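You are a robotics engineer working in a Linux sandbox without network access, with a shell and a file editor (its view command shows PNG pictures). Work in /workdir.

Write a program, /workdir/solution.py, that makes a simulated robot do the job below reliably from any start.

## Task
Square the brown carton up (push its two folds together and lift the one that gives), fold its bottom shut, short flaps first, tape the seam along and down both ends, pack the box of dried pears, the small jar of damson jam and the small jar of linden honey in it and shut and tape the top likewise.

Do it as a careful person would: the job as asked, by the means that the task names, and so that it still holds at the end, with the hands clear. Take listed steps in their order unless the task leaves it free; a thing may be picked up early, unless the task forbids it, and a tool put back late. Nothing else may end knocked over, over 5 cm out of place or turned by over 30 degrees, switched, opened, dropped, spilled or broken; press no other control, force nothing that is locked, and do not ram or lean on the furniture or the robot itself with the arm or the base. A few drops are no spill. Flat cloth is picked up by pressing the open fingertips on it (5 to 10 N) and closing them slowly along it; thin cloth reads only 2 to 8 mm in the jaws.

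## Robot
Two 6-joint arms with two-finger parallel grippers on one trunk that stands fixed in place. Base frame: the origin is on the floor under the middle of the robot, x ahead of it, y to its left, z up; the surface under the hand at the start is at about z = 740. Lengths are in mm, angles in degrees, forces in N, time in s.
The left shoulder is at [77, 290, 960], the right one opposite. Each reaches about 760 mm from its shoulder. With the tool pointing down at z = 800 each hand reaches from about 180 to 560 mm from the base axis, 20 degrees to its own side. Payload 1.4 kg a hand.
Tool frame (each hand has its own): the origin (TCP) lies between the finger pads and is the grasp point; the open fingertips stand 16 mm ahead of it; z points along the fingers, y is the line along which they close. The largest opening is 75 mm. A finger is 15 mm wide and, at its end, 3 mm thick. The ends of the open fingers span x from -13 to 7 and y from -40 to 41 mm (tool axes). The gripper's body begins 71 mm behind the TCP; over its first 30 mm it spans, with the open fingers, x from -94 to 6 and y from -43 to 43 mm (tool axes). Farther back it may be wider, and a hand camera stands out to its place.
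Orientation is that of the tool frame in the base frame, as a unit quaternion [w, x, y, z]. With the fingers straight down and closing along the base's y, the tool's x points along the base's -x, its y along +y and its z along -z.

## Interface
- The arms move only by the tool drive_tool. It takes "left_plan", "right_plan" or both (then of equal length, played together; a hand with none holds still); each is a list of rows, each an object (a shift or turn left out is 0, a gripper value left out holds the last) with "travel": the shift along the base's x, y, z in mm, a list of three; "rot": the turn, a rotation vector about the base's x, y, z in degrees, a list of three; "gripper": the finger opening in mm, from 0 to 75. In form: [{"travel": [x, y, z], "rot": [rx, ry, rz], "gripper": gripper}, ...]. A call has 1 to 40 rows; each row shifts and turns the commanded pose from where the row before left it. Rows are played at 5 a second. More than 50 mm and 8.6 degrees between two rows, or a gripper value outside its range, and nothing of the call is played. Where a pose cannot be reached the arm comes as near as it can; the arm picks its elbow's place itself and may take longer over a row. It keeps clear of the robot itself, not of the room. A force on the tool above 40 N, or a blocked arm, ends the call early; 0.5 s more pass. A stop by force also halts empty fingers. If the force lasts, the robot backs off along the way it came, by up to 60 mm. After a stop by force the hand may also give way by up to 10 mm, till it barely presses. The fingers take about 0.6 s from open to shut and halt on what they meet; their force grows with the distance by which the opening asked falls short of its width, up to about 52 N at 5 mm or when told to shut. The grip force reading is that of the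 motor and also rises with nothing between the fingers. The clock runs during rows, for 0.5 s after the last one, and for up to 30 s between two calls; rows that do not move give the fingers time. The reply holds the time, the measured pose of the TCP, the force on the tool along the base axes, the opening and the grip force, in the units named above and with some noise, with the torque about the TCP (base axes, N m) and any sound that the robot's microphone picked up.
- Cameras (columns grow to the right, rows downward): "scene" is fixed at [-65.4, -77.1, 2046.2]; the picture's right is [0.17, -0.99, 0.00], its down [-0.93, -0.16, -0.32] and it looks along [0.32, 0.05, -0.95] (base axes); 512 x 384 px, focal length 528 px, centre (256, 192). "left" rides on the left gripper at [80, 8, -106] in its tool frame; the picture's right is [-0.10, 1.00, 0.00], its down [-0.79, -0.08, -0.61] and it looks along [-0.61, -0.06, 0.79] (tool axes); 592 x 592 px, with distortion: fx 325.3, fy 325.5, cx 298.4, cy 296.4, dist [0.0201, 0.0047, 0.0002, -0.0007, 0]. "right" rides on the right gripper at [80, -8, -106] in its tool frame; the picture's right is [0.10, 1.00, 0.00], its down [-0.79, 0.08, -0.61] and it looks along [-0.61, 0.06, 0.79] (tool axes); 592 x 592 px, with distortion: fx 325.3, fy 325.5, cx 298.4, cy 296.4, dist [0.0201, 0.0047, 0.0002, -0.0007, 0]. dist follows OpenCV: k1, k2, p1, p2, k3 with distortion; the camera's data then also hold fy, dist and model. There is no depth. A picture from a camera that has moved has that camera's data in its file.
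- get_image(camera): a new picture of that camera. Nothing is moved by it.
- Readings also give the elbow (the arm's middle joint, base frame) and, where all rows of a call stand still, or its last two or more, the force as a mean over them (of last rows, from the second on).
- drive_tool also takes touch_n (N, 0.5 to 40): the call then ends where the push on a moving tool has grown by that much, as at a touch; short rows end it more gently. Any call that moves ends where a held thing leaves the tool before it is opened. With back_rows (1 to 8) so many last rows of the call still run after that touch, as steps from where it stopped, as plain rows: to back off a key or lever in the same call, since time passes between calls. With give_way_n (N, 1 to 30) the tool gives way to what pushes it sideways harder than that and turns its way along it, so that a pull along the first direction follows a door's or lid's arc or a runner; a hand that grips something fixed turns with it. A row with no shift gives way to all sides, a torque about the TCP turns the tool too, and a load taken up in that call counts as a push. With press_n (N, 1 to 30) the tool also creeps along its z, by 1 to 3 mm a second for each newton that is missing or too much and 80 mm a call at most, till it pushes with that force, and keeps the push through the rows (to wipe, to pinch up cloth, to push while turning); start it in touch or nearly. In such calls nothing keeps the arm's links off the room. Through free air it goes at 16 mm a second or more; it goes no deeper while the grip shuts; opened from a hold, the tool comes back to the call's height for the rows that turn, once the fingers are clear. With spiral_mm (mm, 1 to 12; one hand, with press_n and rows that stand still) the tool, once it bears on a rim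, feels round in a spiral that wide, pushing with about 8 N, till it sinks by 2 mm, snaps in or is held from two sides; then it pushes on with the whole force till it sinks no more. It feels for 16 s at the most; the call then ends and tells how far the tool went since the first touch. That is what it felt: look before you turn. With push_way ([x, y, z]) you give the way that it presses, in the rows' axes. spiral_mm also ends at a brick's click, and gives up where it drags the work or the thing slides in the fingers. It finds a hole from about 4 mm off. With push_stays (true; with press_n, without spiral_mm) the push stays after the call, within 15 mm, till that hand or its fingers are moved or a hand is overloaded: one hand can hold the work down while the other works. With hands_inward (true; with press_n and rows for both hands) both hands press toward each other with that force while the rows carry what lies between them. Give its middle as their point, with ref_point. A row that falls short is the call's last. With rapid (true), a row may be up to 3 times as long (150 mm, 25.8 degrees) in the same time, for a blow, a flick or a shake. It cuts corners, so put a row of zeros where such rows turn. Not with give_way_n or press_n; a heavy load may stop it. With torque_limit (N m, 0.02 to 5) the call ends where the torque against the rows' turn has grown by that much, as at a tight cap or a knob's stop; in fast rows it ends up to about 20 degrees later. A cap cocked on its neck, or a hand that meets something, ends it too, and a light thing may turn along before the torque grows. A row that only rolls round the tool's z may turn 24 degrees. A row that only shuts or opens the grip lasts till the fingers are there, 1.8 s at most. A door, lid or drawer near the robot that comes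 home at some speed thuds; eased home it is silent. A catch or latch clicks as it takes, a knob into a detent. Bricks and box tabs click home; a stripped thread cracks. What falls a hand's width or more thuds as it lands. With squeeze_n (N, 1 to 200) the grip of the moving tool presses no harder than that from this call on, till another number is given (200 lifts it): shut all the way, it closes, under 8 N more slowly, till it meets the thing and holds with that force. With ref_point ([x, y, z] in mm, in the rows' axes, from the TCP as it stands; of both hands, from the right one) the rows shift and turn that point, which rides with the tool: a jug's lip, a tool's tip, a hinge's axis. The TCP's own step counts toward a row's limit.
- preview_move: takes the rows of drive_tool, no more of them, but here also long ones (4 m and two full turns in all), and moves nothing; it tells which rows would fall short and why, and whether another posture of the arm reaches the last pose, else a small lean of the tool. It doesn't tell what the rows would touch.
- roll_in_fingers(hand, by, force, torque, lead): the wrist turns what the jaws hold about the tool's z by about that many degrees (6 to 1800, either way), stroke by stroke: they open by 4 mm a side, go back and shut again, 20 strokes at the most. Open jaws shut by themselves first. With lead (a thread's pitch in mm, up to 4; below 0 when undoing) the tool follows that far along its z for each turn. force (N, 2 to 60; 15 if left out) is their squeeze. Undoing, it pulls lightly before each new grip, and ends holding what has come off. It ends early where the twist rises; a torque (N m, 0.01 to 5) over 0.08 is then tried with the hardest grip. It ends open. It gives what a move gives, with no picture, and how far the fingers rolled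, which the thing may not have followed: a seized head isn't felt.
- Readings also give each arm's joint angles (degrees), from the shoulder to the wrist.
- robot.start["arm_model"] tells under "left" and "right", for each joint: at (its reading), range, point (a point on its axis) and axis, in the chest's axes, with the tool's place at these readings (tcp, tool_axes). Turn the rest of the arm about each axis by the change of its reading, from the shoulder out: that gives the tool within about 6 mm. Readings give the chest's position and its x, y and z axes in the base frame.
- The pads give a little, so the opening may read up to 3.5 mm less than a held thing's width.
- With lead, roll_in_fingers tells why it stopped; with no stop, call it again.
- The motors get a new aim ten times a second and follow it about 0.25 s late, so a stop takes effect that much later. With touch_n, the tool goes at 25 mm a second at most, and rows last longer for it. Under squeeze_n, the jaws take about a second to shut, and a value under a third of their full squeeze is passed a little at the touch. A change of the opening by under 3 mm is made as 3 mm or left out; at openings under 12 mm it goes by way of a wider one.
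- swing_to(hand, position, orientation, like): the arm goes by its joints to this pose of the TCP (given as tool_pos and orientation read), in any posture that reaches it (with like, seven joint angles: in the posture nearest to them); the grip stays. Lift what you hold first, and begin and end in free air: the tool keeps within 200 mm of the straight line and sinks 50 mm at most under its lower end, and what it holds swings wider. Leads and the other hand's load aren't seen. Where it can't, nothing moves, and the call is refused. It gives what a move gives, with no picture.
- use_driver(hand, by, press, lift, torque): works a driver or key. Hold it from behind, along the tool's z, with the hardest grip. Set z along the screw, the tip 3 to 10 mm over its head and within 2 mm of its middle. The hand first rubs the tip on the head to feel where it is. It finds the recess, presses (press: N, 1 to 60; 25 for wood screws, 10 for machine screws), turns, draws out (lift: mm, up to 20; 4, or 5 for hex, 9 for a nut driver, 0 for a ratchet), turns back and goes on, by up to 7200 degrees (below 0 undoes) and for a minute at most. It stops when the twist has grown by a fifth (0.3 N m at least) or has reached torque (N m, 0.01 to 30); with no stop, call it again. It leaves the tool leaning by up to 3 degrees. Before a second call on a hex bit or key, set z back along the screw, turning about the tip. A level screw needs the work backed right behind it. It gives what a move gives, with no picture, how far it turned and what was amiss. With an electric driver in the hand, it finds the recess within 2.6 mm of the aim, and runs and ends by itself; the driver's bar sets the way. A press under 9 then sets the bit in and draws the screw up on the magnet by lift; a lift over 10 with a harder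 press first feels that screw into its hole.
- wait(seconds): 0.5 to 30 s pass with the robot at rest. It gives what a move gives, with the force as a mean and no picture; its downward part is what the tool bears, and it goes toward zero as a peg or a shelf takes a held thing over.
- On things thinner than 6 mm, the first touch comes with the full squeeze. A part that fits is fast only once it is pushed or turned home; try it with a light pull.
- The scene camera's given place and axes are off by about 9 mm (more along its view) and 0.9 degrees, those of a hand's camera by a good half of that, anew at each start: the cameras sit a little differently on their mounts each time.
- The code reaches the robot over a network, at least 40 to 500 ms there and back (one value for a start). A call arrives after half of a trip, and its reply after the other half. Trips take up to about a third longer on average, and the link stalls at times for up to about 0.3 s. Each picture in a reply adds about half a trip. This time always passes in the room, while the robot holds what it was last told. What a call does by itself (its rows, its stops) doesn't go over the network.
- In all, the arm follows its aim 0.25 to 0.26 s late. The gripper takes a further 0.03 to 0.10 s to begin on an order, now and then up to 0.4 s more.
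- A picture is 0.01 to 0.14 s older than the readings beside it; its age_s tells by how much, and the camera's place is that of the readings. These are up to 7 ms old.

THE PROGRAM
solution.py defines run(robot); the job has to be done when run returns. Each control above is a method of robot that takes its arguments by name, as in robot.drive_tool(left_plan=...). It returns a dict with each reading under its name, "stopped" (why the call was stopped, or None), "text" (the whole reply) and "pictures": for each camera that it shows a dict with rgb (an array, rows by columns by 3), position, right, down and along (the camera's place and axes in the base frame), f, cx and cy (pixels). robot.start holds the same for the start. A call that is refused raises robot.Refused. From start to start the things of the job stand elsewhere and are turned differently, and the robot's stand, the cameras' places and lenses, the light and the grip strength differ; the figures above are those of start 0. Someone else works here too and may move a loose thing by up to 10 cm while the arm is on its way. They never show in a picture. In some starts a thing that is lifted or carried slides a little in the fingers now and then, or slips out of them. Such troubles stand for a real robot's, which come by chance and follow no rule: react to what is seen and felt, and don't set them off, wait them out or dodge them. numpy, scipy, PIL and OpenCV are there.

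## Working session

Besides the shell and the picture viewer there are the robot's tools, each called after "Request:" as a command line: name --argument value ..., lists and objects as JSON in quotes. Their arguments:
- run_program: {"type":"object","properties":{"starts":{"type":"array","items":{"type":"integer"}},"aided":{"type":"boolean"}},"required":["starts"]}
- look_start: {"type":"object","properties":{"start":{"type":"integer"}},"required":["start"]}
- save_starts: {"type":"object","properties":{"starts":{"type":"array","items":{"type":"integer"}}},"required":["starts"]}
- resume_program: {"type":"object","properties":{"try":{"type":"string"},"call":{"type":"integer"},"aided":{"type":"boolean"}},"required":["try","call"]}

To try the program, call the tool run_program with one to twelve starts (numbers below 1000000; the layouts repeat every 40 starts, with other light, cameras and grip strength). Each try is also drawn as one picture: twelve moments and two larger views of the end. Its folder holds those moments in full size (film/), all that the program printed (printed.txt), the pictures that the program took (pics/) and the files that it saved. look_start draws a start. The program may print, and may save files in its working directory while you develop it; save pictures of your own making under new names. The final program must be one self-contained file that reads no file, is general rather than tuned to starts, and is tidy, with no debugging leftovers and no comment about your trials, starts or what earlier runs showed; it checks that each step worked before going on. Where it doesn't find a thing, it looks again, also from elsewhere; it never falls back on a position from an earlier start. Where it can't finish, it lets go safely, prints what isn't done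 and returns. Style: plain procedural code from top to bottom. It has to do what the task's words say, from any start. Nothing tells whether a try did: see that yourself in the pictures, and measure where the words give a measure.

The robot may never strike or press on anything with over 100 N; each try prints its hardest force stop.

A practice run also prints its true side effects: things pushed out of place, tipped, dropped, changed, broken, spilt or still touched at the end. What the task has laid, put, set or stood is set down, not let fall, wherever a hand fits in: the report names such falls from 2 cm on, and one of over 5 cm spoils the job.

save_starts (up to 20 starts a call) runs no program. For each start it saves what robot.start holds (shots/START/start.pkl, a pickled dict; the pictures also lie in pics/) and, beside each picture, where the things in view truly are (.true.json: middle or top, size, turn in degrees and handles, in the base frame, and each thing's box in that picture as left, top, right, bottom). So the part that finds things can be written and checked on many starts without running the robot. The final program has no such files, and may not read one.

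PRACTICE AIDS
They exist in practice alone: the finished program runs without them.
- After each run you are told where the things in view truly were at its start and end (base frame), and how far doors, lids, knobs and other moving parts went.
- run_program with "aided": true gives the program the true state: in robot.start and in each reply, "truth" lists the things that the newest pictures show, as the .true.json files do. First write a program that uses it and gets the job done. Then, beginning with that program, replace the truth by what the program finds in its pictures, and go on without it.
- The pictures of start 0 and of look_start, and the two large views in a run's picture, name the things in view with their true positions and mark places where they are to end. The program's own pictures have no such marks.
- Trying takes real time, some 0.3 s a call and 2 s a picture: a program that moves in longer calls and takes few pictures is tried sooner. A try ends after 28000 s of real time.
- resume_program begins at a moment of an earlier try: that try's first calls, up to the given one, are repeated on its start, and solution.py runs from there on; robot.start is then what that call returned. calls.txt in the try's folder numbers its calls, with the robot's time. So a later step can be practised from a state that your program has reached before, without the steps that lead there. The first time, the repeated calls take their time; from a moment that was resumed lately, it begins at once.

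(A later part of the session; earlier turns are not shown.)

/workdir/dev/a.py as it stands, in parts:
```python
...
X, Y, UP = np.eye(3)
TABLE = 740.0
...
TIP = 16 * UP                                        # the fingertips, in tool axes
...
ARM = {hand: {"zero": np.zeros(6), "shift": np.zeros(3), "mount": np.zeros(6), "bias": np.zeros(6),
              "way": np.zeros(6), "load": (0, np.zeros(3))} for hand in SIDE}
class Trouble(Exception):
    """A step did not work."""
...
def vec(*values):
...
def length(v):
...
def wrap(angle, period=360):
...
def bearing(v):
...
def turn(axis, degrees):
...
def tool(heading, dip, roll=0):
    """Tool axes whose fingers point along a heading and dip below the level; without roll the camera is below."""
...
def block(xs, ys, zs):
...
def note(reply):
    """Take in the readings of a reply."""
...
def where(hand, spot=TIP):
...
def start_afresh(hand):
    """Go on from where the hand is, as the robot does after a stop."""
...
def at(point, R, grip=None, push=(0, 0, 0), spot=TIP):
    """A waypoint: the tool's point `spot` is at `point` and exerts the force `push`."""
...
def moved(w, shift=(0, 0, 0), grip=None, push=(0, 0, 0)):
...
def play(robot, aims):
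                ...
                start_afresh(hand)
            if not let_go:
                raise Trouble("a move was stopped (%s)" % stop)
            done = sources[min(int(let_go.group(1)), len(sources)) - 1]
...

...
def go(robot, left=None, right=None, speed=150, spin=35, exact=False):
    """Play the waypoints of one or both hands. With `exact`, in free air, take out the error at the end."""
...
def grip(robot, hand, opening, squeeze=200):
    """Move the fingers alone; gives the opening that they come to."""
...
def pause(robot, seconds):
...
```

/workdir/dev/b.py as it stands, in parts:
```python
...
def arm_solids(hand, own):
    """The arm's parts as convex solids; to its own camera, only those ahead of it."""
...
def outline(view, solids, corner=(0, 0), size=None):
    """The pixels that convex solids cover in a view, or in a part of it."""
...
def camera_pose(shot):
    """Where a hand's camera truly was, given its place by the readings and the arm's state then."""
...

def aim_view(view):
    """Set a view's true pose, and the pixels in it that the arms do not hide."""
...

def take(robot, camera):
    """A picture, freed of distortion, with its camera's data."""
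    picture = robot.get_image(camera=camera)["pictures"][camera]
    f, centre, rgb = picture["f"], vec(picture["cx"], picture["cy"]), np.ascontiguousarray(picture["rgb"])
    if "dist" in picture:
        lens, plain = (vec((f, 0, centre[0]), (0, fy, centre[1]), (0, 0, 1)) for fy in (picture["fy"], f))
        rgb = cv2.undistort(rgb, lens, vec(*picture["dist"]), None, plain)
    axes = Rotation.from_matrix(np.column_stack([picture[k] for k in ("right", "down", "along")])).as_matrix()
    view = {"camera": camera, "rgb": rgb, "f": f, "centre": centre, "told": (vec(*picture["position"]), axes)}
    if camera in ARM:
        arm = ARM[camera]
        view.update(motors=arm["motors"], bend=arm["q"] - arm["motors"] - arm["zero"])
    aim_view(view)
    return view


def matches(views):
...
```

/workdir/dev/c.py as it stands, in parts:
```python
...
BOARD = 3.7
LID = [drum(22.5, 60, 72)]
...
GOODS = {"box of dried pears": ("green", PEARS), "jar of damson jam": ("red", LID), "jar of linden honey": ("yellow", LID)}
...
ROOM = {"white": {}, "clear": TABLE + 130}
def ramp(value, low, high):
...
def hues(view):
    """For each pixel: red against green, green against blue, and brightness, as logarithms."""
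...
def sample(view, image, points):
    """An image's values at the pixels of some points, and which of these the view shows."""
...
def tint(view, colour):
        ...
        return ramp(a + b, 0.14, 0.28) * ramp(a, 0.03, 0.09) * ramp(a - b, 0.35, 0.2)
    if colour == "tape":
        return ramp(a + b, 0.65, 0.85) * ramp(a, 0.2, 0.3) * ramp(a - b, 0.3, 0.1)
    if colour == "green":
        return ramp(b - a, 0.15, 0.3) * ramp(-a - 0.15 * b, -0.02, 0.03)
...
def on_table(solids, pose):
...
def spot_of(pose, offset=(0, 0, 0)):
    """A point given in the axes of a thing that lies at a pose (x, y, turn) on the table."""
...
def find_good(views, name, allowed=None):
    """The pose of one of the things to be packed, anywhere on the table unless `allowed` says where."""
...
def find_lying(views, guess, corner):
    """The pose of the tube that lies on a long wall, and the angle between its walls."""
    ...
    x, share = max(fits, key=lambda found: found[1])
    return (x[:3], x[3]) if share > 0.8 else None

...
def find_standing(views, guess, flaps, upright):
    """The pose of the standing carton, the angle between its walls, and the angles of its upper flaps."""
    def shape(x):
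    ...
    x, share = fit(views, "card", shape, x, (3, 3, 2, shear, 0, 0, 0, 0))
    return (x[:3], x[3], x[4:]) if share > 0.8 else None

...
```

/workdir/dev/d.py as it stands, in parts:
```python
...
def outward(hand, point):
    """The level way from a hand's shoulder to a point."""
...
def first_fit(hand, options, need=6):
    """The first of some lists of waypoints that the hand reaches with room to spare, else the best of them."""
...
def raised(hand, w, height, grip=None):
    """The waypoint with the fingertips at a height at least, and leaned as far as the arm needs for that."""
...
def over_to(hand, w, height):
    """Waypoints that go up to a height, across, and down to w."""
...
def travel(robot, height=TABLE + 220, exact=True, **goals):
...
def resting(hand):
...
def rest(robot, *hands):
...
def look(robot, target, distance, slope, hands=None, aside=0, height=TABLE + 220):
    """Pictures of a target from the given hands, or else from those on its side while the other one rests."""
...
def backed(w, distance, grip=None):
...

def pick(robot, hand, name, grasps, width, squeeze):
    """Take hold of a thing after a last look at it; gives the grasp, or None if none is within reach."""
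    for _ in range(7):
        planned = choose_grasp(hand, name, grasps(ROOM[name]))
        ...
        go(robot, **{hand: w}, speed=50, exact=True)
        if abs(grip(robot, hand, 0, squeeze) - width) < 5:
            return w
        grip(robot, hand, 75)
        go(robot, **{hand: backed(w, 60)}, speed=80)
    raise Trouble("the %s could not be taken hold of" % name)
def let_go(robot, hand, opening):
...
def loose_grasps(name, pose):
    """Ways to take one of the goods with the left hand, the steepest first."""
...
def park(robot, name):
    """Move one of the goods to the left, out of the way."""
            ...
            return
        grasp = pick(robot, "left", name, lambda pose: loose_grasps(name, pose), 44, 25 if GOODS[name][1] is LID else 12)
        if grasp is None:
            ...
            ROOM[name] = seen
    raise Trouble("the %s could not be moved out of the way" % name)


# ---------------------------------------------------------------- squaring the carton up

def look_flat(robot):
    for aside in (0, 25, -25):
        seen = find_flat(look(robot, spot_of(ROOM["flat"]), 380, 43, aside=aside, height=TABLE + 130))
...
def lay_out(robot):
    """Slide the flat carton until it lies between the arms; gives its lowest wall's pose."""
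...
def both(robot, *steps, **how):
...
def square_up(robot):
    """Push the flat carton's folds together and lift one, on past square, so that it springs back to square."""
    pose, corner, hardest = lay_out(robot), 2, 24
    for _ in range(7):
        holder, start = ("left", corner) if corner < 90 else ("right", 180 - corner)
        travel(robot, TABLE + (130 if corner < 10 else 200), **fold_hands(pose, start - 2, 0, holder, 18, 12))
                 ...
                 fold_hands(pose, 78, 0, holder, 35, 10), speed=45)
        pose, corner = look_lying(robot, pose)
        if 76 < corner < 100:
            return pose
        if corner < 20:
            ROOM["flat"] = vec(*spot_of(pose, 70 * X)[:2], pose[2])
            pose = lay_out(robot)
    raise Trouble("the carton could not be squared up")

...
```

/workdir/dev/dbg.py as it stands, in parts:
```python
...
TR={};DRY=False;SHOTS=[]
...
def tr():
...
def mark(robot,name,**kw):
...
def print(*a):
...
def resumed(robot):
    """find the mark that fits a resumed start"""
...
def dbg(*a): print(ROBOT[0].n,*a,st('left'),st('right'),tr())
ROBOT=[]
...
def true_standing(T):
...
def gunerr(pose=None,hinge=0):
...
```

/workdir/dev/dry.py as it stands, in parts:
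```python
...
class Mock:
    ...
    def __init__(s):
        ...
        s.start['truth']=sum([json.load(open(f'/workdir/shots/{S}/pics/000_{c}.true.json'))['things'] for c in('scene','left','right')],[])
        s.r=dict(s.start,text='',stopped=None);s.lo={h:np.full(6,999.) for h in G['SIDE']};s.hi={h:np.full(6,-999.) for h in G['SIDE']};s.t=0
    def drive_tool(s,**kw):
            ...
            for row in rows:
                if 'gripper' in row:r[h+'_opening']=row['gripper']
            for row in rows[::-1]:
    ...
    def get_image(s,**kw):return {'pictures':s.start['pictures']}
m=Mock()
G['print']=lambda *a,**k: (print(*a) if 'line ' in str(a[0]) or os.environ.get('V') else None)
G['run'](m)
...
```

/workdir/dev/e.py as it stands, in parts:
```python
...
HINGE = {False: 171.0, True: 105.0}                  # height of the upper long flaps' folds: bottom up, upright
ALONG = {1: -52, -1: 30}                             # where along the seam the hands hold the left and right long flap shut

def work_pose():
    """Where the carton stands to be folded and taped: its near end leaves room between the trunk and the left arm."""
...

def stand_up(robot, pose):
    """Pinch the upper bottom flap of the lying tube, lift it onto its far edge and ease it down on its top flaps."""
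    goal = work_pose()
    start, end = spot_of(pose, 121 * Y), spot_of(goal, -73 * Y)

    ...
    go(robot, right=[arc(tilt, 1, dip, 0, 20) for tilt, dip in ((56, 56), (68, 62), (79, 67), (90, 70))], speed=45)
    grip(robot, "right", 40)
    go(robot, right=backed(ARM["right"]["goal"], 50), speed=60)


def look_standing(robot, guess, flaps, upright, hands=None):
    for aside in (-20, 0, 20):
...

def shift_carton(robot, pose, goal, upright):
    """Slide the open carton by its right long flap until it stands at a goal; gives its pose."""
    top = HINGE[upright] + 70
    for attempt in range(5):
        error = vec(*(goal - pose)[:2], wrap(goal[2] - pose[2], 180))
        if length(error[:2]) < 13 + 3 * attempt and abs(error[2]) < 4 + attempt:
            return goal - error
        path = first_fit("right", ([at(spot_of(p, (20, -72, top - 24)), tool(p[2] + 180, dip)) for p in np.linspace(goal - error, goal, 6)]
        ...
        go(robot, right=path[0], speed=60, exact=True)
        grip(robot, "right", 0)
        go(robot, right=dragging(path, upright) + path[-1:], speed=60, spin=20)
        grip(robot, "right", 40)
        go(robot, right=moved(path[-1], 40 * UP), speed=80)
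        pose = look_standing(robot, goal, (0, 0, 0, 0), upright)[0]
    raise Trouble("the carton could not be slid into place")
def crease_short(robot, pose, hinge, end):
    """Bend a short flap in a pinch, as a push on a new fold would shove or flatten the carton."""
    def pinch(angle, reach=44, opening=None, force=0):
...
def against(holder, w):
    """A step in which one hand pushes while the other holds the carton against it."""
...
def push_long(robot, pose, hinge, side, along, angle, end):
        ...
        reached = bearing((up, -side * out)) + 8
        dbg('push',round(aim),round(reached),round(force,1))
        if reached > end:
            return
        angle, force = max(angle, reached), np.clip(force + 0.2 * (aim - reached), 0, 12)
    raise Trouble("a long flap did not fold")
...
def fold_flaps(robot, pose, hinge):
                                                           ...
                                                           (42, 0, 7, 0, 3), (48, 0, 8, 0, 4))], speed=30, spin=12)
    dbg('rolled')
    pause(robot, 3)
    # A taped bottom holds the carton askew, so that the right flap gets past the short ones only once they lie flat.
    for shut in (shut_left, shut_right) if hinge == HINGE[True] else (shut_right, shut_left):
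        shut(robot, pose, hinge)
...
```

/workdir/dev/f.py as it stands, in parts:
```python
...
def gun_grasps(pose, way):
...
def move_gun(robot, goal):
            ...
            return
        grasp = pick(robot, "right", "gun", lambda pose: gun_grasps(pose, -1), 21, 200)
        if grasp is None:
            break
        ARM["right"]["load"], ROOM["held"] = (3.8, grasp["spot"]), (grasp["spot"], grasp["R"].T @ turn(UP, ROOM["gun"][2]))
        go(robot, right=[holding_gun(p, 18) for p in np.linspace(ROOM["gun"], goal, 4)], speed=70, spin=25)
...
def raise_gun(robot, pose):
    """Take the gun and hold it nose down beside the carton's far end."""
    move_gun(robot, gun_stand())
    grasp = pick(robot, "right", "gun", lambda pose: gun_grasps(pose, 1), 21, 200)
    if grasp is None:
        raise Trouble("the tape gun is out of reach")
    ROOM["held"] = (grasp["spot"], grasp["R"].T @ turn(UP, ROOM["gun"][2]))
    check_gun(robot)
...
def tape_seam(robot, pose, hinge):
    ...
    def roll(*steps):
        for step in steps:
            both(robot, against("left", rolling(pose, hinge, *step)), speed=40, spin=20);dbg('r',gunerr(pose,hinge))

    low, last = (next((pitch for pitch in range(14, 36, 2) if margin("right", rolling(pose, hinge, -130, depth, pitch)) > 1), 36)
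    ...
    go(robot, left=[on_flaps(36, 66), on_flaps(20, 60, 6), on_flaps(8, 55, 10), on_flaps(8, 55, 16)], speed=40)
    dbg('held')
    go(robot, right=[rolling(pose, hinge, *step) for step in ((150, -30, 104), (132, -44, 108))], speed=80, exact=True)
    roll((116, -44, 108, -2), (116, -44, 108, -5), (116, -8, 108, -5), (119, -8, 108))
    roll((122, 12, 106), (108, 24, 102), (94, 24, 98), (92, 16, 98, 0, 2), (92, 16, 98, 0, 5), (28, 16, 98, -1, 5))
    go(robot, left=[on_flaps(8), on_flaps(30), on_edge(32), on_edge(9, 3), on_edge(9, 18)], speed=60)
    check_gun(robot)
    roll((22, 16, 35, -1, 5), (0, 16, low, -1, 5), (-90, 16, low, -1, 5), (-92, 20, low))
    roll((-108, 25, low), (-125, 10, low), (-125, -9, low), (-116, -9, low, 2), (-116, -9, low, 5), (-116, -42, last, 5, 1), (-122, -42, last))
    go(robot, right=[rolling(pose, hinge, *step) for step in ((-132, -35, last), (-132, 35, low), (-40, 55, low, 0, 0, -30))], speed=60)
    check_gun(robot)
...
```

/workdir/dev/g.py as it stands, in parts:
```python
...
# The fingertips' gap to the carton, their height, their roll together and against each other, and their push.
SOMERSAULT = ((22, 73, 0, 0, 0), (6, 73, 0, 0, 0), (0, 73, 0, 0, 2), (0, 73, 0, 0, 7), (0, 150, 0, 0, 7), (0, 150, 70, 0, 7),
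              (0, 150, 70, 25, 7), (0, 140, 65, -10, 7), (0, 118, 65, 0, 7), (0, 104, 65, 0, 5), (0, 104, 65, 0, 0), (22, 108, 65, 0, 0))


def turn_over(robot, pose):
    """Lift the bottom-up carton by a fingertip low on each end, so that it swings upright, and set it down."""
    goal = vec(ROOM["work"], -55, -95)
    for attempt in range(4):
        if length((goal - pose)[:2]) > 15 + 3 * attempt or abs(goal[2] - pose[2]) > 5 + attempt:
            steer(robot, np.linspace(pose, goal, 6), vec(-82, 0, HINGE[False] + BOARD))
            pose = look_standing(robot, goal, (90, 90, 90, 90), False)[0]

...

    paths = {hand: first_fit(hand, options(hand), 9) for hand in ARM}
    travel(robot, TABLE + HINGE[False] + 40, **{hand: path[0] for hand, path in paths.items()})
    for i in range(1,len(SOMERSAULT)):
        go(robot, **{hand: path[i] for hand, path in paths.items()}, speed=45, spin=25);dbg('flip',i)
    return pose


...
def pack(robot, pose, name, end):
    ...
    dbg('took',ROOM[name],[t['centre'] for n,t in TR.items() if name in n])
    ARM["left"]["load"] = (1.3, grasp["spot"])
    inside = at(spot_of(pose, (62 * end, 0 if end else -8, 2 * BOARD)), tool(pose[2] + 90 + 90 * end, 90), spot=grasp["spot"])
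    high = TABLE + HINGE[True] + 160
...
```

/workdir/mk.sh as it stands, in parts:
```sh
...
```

View /workdir/tmp/m.png

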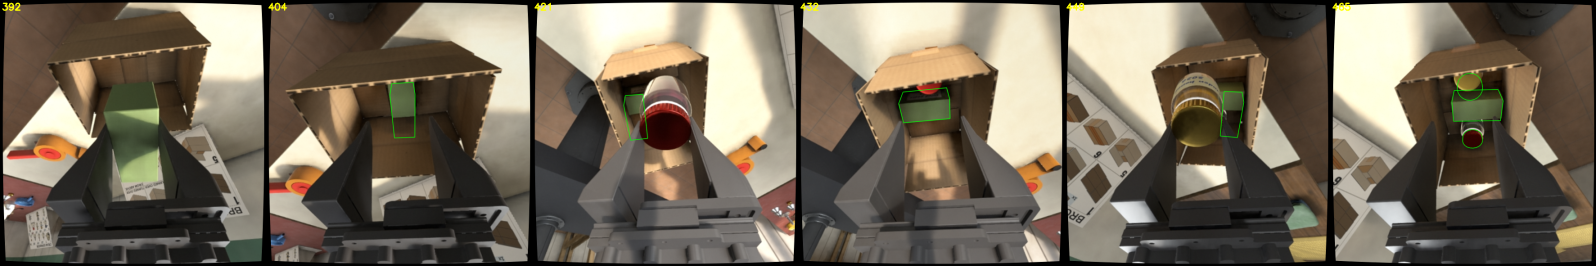

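```bash
cd /workdir/tmp && cat > e1.py <<'E'
from ed import *
# ---- a
sub('a','''            if not let_go:
''','''            if not let_go or any(ARM[hand]["load"][0] and ARM[hand]["gap"] < 12 for hand in aims):
''')
# ---- b
cut('b','aim_view')
put('b','''
def take(robot, camera):
    """A hand's picture, freed of distortion, with its camera's data and the pixels that the arms do not hide."""
    picture, arm = robot.get_image(camera=camera)["pictures"][camera], ARM[camera]
    f, centre = picture["f"], vec(picture["cx"], picture["cy"])
    lens, plain = (vec((f, 0, centre[0]), (0, fy, centre[1]), (0, 0, 1)) for fy in (picture.get("fy", f), f))
    rgb = cv2.undistort(np.ascontiguousarray(picture["rgb"]), lens, vec(*picture.get("dist", np.zeros(5))), None, plain)
    axes = Rotation.from_matrix(np.column_stack([picture[k] for k in ("right", "down", "along")])).as_matrix()
    view = {"camera": camera, "rgb": rgb, "f": f, "centre": centre, "told": (vec(*picture["position"]), axes),
            "motors": arm["motors"], "bend": arm["q"] - arm["motors"] - arm["zero"]}
    view["place"], view["axes"] = camera_pose(view)
    hands = [camera] if arm["load"][0] else ARM
    hidden = outline(view, [solid for hand in hands for solid in arm_solids(hand, hand == camera)])
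    view["open"] = (cv2.dilate(hidden, np.ones((13, 13), np.uint8)) == 0) & rgb.any(axis=2)
    return view
''')
# ---- c
sub('c','''    if colour == "tape":
        return ramp(a + b, 0.65, 0.85) * ramp(a, 0.2, 0.3) * ramp(a - b, 0.3, 0.1)
''','','''    return (x[:3], x[3], x[4:]) if share > 0.8 else None''','''    dbg_fit('standing',x,share)
    return x[:3] if share > 0.85 else None''','''"""The pose of the standing carton, the angle between its walls, and the angles of its upper flaps."""''','''"""The pose of the standing carton, from guesses of it and of the angles of its upper flaps."""''',
'''    return (x[:3], x[3]) if share''','''    dbg_fit('lying',x,share)
    return (x[:3], x[3]) if share''')
put('c','''
def tape_seen(views, pose, hinge):
    """For each of eight stretches of the seam on top, whether a view shows it more orange than the card beside it."""
    points = on_table([block(range(-88, 89, 25), (-45, -12, 12, 45), (hinge + BOARD,))], pose)[0].reshape(8, 4, 3)
    samples = [sample(view, hues(view)[..., :2].sum(2), points) for view in views]
    return np.any([(warmth @ (-0.5, 0.5, 0.5, -0.5) > 0.27) & shown.all(1) for warmth, shown in samples], axis=0)
''')
# ---- d
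sub('d','''        if abs(grip(robot, hand, 0, squeeze) - width) < 5:
            return w''','''        if abs(grip(robot, hand, 0, squeeze) - width) < 5:
            ARM[hand].update(load=(weight, w["spot"]), taken=w)
            dbg_pick(name)
            return w''','''def pick(robot, hand, name, grasps, width, squeeze):
    """Take hold of a thing after a last look at it; gives the grasp, or None if none is within reach."""
''','''def pick(robot, name, grasps):
    """Take hold of a thing after a last look at it; gives the grasp, or None if none is within reach."""
    hand, width, weight, squeeze = ("right", 21, 3.8, 200) if name == "gun" else ("left", 44, 1.3, 25 if GOODS[name][1] is LID else 12)
''','''pick(robot, "left", name, lambda pose: loose_grasps(name, pose), 44, 25 if GOODS[name][1] is LID else 12)''','pick(robot, name, lambda pose: loose_grasps(name, pose))',
'''        ARM["left"]["load"] = (1.3, grasp["spot"])
''','',
'''    raise Trouble("the %s could not be moved out of the way" % name)
''','''    raise Trouble("the %s could not be moved out of the way" % name)


def make_room(robot):
    for name in sorted(GOODS, key=lambda name: length(outward("left", ROOM[name]))):
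        park(robot, name)
''','''    pose, corner, hardest = lay_out(robot), 2, 24
    for _ in range(7):
''','''    hardest = 24
    for _ in range(8):
        pose, corner = look_lying(robot) if "carton" in ROOM else (None, 2)
        if 76 < corner < 100:
            return pose
        if corner < 20:
            pose = ROOM["carton"] = lay_out(robot)
''','''        pose, corner = look_lying(robot, pose)
        if 76 < corner < 100:
            return pose
        if corner < 20:
            ROOM["flat"] = vec(*spot_of(pose, 70 * X)[:2], pose[2])
            pose = lay_out(robot)
''','')
put('d','''
def look_lying(robot):
    """The pose of the lying tube and the angle between its walls."""
    guess = ROOM["carton"]
    for aside in (0, 20, -20):
        seen = find_lying(look(robot, spot_of(guess, 50 * UP), 400, 42, aside=aside), guess, (85, 10))
        if seen:
            ROOM["carton"] = seen[0]
            return seen
    raise Trouble("the carton was not found again")
''')
# ---- e
sub('e','''def stand_up(robot, pose):''','def stand_up(robot):','''    goal = work_pose()
    start, end''','''    pose, goal = square_up(robot), work_pose()
    start, end''','''    go(robot, right=backed(ARM["right"]["goal"], 50), speed=60)
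''','''    go(robot, right=backed(ARM["right"]["goal"], 50), speed=60)
    dbg('stood')
    look_standing(robot, False, OPEN, goal)
''','''ALONG = {''','''OPEN, CREASED, FOLDED, SHUT = (0, 0, 0, 0), (0, 25, 0, 25), (50, 88, 50, 88), (90, 90, 90, 90)
ALONG = {''','''def shift_carton(robot, pose, goal, upright):''','def shift_carton(robot, upright, flaps, goal):','''    top = HINGE[upright] + 70
''','''    pose, top = look_standing(robot, upright, flaps), HINGE[upright] + 70
''','look_standing(robot, goal, (0, 0, 0, 0), upright)[0]','look_standing(robot, upright, flaps, goal)',
'''        grip(robot, "right", 40)
        go(robot, right=moved(path[-1], 40''','''        dbg('shifted')
        grip(robot, "right", 40)
        go(robot, right=moved(path[-1], 40''',
'''    grip(robot, "right", 0)
    go(robot, right=[pinch(angle''','''    if grip(robot, "right", 0) < 0.9:
        raise Trouble("a short flap was not taken hold of")
    dbg('pinched',ARM['right']['gap'])
    go(robot, right=[pinch(angle''',
'''    dbg('rolled')
''','''    dbg('rolled')
    if ARM["left"]["gap"] < 0.9:
        raise Trouble("the left long flap was not taken hold of")
''','''        dbg('push',round(aim),round(reached),round(force,1))
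        if reached > end:
''','''        if reached > end:
            dbg('pushed',_,round(force,1))
''')
put('e','''
def look_standing(robot, upright, flaps, guess=None):
    """The pose of the standing carton; the views are kept for further checks."""
    guess = ROOM["carton"] if guess is None else guess
    for aside in (-20, 0, 20):
        ROOM["views"] = look(robot, spot_of(guess, 0.8 * HINGE[upright] * UP), 420, 56, None, aside, TABLE + HINGE[upright] + 100)
        seen = find_standing(ROOM["views"], guess, flaps, upright)
        if seen is not None:
            ROOM["carton"] = seen
            return seen
    raise Trouble("the carton was not found again")
''','''
def fold(robot, upright):
    """Fold the flaps that are on top, the short ones first."""
    for end in (1, -1):
        if ("creased", upright, end) not in ROOM:
            crease_short(robot, shift_carton(robot, upright, OPEN, work_pose(), 25), HINGE[upright], end)
            ROOM["creased", upright, end] = True
    fold_flaps(robot, shift_carton(robot, upright, CREASED, work_pose()), HINGE[upright])
    look_standing(robot, upright, FOLDED)
''')
sub('e','def shift_carton(robot, upright, flaps, goal):','def shift_carton(robot, upright, flaps, goal, slack=0):','13 + 3 * attempt and abs(error[2]) < 4 + attempt:\n            return goal - error','13 + slack + 3 * attempt and abs(error[2]) < 4 + slack + attempt:\n            return goal - error')
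# ---- f
sub('f','pick(robot, "right", "gun", lambda pose: gun_grasps(pose, -1), 21, 200)','pick(robot, "gun", lambda pose: gun_grasps(pose, -1))',
'pick(robot, "right", "gun", lambda pose: gun_grasps(pose, 1), 21, 200)','pick(robot, "gun", lambda place: gun_grasps(place, 1))',
'''ARM["right"]["load"], ROOM["held"] = (3.8, grasp["spot"]), (grasp''','ROOM["held"] = (grasp','''    move_gun(robot, gun_stand())
    grasp''','    grasp',
'''        for step in steps:
            both(robot, against("left", rolling(pose, hinge, *step)), speed=40, spin=20);dbg('r',gunerr(pose,hinge))
''','''        return sum(both(robot, against("left", rolling(pose, hinge, *step)), speed=40, spin=20).count("rip") for step in steps)

    def roll_end(end, *stations):
        """Roll along an end wall, each time harder, until the tape is heard to unreel for both of its stretches."""
        first, final = stations
        for force in (5, 6.5, 8):
            rips = roll((116 * end, *first, -2 * end), *[(116 * end, *place, -force * end) for place in stations], (120 * end, *final))
            ROOM["rips", hinge, end] = ROOM.get(("rips", hinge, end), 0) + rips
            dbg('end',end,rips,gunerr(pose,hinge))
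            if ROOM["rips", hinge, end] >= 2:
                break
''','''    roll((116, -44, 108, -2), (116, -44, 108, -5), (116, -8, 108, -5), (119, -8, 108))
''','''    roll_end(1, (-44, 108), (-8, 108))
''','''(-125, -9, low), (-116, -9, low, 2), (-116, -9, low, 5), (-116, -42, last, 5, 1), (-122, -42, last))
''','''(-125, -9, low))
    roll_end(-1, (-9, low), (-42, last))
''','''    dbg('held')
''','''    dbg('held')
    if where("left")[2] > TABLE + hinge + 20:
        raise Trouble("the flaps do not lie flat")
''','''(-92, 20, low))
''','''(-92, 20, low))
    dbg('seam',low,last,gunerr(pose,hinge))
''')
put('f','''
def tape(robot, upright):
    """Tape the seam that is on top, and see that the tape lies along it."""
    hinge = HINGE[upright]
    move_gun(robot, gun_stand())
    pose = look_standing(robot, upright, FOLDED)
    raise_gun(robot, pose)
    tape_seam(robot, pose, hinge)
    lower_gun(robot)
    pose = look_standing(robot, upright, SHUT)
    seen = tape_seen(ROOM["views"], pose, hinge)
    if not seen.all():
        seen |= tape_seen(look(robot, spot_of(pose, hinge * UP), 400, 42, aside=15, height=TABLE + hinge + 60), pose, hinge)
    dbg('taped',seen.astype(int))
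    if seen.sum() < 7 or not ROOM["rips", hinge, 1] or not ROOM["rips", hinge, -1]:
        raise Trouble("the tape did not stick all along")
''')
# ---- g
sub('g','''SOMERSAULT = ((22, 73, 0, 0, 0), (6, 73, 0, 0, 0), (0, 73, 0, 0, 2), (0, 73, 0, 0, 7), (0, 150, 0, 0, 7), (0, 150, 70, 0, 7),
              (0, 150, 70, 25, 7), (0, 140, 65, -10, 7), (0, 118, 65, 0, 7), (0, 104, 65, 0, 5), (0, 104, 65, 0, 0), (22, 108, 65, 0, 0))''',
'''SOMERSAULT = ((28, 210, 0, 0, 0), (22, 73, 0, 0, 0), (6, 73, 0, 0, 0), (0, 73, 0, 0, 2), (0, 73, 0, 0, 7), (0, 150, 0, 0, 7),
              (0, 150, 70, 0, 7), (0, 150, 70, 25, 7), (0, 140, 65, -10, 7), (0, 118, 65, 0, 7), (0, 104, 65, 0, 5),
              (0, 104, 65, 0, 0), (28, 108, 65, 0, 0), (28, 210, 65, 0, 0))''',
'def turn_over(robot, pose):','def turn_over(robot):','''    goal = vec(ROOM["work"], -55, -95)
''','''    pose, goal = look_standing(robot, False, SHUT), vec(ROOM["work"], -60, -94)
''','look_standing(robot, goal, (90, 90, 90, 90), False)[0]','look_standing(robot, False, SHUT, goal)','first_fit(hand, options(hand), 9)','first_fit(hand, options(hand), 12)',
'''**{hand: path[0] for hand, path in paths.items()})
    for i in range(1,len(SOMERSAULT)):
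        go(robot, **{hand: path[i] for hand, path in paths.items()}, speed=45, spin=25);dbg('flip',i)
    return pose
''','''**{hand: path[1] for hand, path in paths.items()})
    for left, right in zip(paths["left"][2:], paths["right"][2:]):
        go(robot, left, right, speed=45, spin=25)
        dbg_flip()
    if tape_seen(ROOM["views"], look_standing(robot, True, OPEN), HINGE[False]).sum() > 4:
        raise Trouble("the carton did not swing upright")
''','''    if tape_seen(ROOM["views"], look_standing(robot, True, OPEN), HINGE[False]).sum() > 4:''','''    pose = look_standing(robot, True, OPEN)
    if tape_seen(ROOM["views"], pose, HINGE[False]).sum() > 4:''')
cut('g','pack')
put('g','''
def put_in(robot, pose, name, end):
    """Stand one of the goods on the carton's floor: a jar at either end (-1, 1), or the box across the middle (0)."""
    rest(robot, "right")
    grasp = pick(robot, name, lambda place: packing_grasps(name, place))
    if grasp is None:
        raise Trouble("the %s is out of reach" % name)
    inside = at(spot_of(pose, (62 * end, 0 if end else -8, 2 * BOARD)), tool(pose[2] + 90 + 90 * end, 90), spot=grasp["spot"])
    high = TABLE + HINGE[True] + 160
    go(robot, left=moved(grasp, 80 * UP), speed=100)
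    go(robot, left=over_to("left", raised("left", inside, high - 10), high), speed=120, exact=True)
    for height in (120, 70, 15):
        go(robot, left=moved(inside, height * UP), speed=70, exact=True)
    go(robot, left=moved(inside, -3 * UP), speed=25)
    dbg('down')
    let_go(robot, "left", 56)
    go(robot, left=moved(inside, 135 * UP), speed=80)
''','''
def lies_inside(robot, pose, name):
    """Whether a look from above shows one of the goods in the carton."""
    def within(grid):
        return (np.abs((grid - spot_of(pose)) @ turn(UP, pose[2]))[..., :2] < (95, 65)).all(-1)

    seen = find_good(look(robot, spot_of(pose, 60 * UP), 340, 82, ("left",)), name, within)
    dbg_inside(name,seen)
    return seen is not None and within(spot_of(seen))
''','''
def pack(robot, name, end):
    ROOM["clear"] = TABLE + HINGE[True] + 100
    pose = shift_carton(robot, True, OPEN, vec(ROOM["work"], 20, -126), 8 * abs(end))
    if ("carried", name) not in ROOM or not lies_inside(robot, pose, name):
        ROOM["carried", name] = True
        put_in(robot, pose, name, end)
        if not lies_inside(robot, pose, name):
            raise Trouble("the %s is not seen in the carton" % name)
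    ROOM[name] = None
''')
open('../dev/h.py','w').write('''

# ---------------------------------------------------------------- the job

def free_hands(robot):
    """Put back what a hand carries, let go of anything else, and draw both hands back."""
    for hand in ("right", "left"):
        arm = ARM[hand]
        try:
            pause(robot, 0.5)
            start_afresh(hand)
            if arm["load"][0] and arm["gap"] > 12:
                travel(robot, TABLE + 280, **{hand: moved(arm["taken"], 20 * UP)})
                go(robot, **{hand: moved(arm["taken"])}, speed=25)
                let_go(robot, hand, 60)
            else:
                arm["load"] = (0, TIP)
                grip(robot, hand, min(arm["gap"] + 20, 75))
                go(robot, **{hand: first_fit(hand, ([backed(arm["goal"], far)] for far in (45, 25, 0)))}, speed=60)
            travel(robot, TABLE + 270, False, **{hand: resting(hand)})
        except (Trouble, robot.Refused) as trouble:
            print("The %s hand could not be drawn back: %s." % (hand, trouble))


def tidy_up(robot):
    move_gun(robot, ROOM["home"])
    rest(robot, *ARM)


STEPS = [("finding the things", survey),
         ("making room", make_room),
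         ("squaring the carton up", stand_up),
         ("folding the bottom", fold, False),
         ("taping the bottom", tape, False),
         ("turning the carton over", turn_over),
         *[("packing the " + name, pack, name, end) for name, end in zip(GOODS, (0, -1, 1))],
         ("folding the top", fold, True),
         ("taping the top", tape, True),
         ("putting the tape gun back", tidy_up)]


def carry_out(robot, title, step, *details):
    """Do a step, and begin it anew after a mishap; gives whether it worked."""
    for _ in range(3):
        try:
            step(robot, *details)
            return True
        except (Trouble, robot.Refused) as trouble:
            print("Trouble in %s: %s." % (title, trouble))
            dbg_trouble()
            free_hands(robot)
    return False


def run(robot):
    note(robot.start)
    for hand in ARM:
        start_afresh(hand)
    for done, step in enumerate(STEPS):
        if not carry_out(robot, *step):
            print("Not done: %s." % ", ".join(title for title, *_ in STEPS[done:]))
            return
    print("The carton is packed, shut and taped.")
''')
open('../dev/x.py','w').write('''LAST=99
def dbg_fit(kind,x,share):
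    if DRY: return
    t=''
    if TR and kind=='standing':
        p,c,f,up=true_standing(TR);e=x[:3]-p;e[2]=wrap(e[2],180);t='err %s'%e
    print(ROBOT[0].n,kind,x[:4].round().astype(int),'%.2f'%share,t,tr() if kind=='lying' or share<0.9 else '')
def truth_of(name): return next((t for n,t in TR.items() if n.endswith(name)),None)
def dbg_pick(name):
    t=truth_of(name)
    if t: print(ROBOT[0].n,'pick',name[-5:],ROOM[name].round(),'err',ROOM[name][:2]-t['centre'][:2])
def dbg_inside(name,seen):
    t=truth_of(name)
    if t: p=true_standing(TR)[0];print(ROBOT[0].n,'inside',name[-5:],seen,turn(UP,-p[2])@(t['centre']-spot_of(p)),t.get('tilt'))
FL=[]
def dbg_flip():
    if TR:
        a,b=(vec(*TR[n]['centre']) for n in('brown carton','back wall'));FL.append('%d/%d'%(bearing(((b-a)[0],(b-a)[2])),(a+b)[2]/2-TABLE))
    if len(FL)==len(SOMERSAULT)-2: dbg('flip',*FL);FL.clear()
def dbg_trouble():
    dbg(' '.join('%s line %d'%(f.name,f.lineno) for f in traceback.extract_tb(sys.exc_info()[2])[1:5]))
def main(robot):
    k=resumed(robot);first=int(k['name'][1:])+1 if k and k['name'][0]=='m' else 0
    if k and not first: ROOM['carton']=k['pose'];first={'q':2,'u4':3,'w':4,'y':5}[k['name']]
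    if DRY: globals().update(find_standing=lambda v,g,f,u:g,find_lying=lambda v,g,c:(g,88),lies_inside=lambda r,p,n:look(r,spot_of(p,60*UP),340,82,("left",)),tape_seen=lambda v,p,h:np.full(8,abs(p[2]+60)<15))
    for i in range(first,min(LAST+1,len(STEPS))):
        if not carry_out(robot,*STEPS[i]): print('FAILED',STEPS[i][0]);return
        if i==0: print({k:round(ROOM[k]) for k in('near','left','right','back','work')},ROOM['gun'])
        mark(robot,'m%d'%i)
    print('ALL DONE')
''')
E
python3 e1.py; cd ..; M=q ./mk.sh dev/x.py
```

```text
dry left [-12. -25.  69. -50.  42. -50.] [ 44.  25. 151.  77.  97.  49.] t=173
dry right [-14. -33.  48.  13.  30. -98.] [ 77.  44. 131.  81. 139.  48.] t=173
```

```bash
cd /workdir && sed -i "s/if 'line ' in str(a\[0\])/if 'line ' in str(a) or 'rouble' in str(a) or 'DONE' in str(a)/; s/r\[h+'_opening'\]=row\['gripper'\]/r[h+'_opening']=max(3,row['gripper'])/; s/text='',stopped/text='rip',stopped/" dev/dry.py; M=q ./mk.sh dev/x.py 2>&1 | cut -c1-260
```

```text
ALL DONE
dry left [-12. -25.  33. -70.  20. -94.] [ 44.  58. 143.  87.  97.  92.] t=687
dry right [ -37.  -35.   27.  -76.   12. -104.] [ 81.  69. 155.  87. 139.  90.] t=687
```

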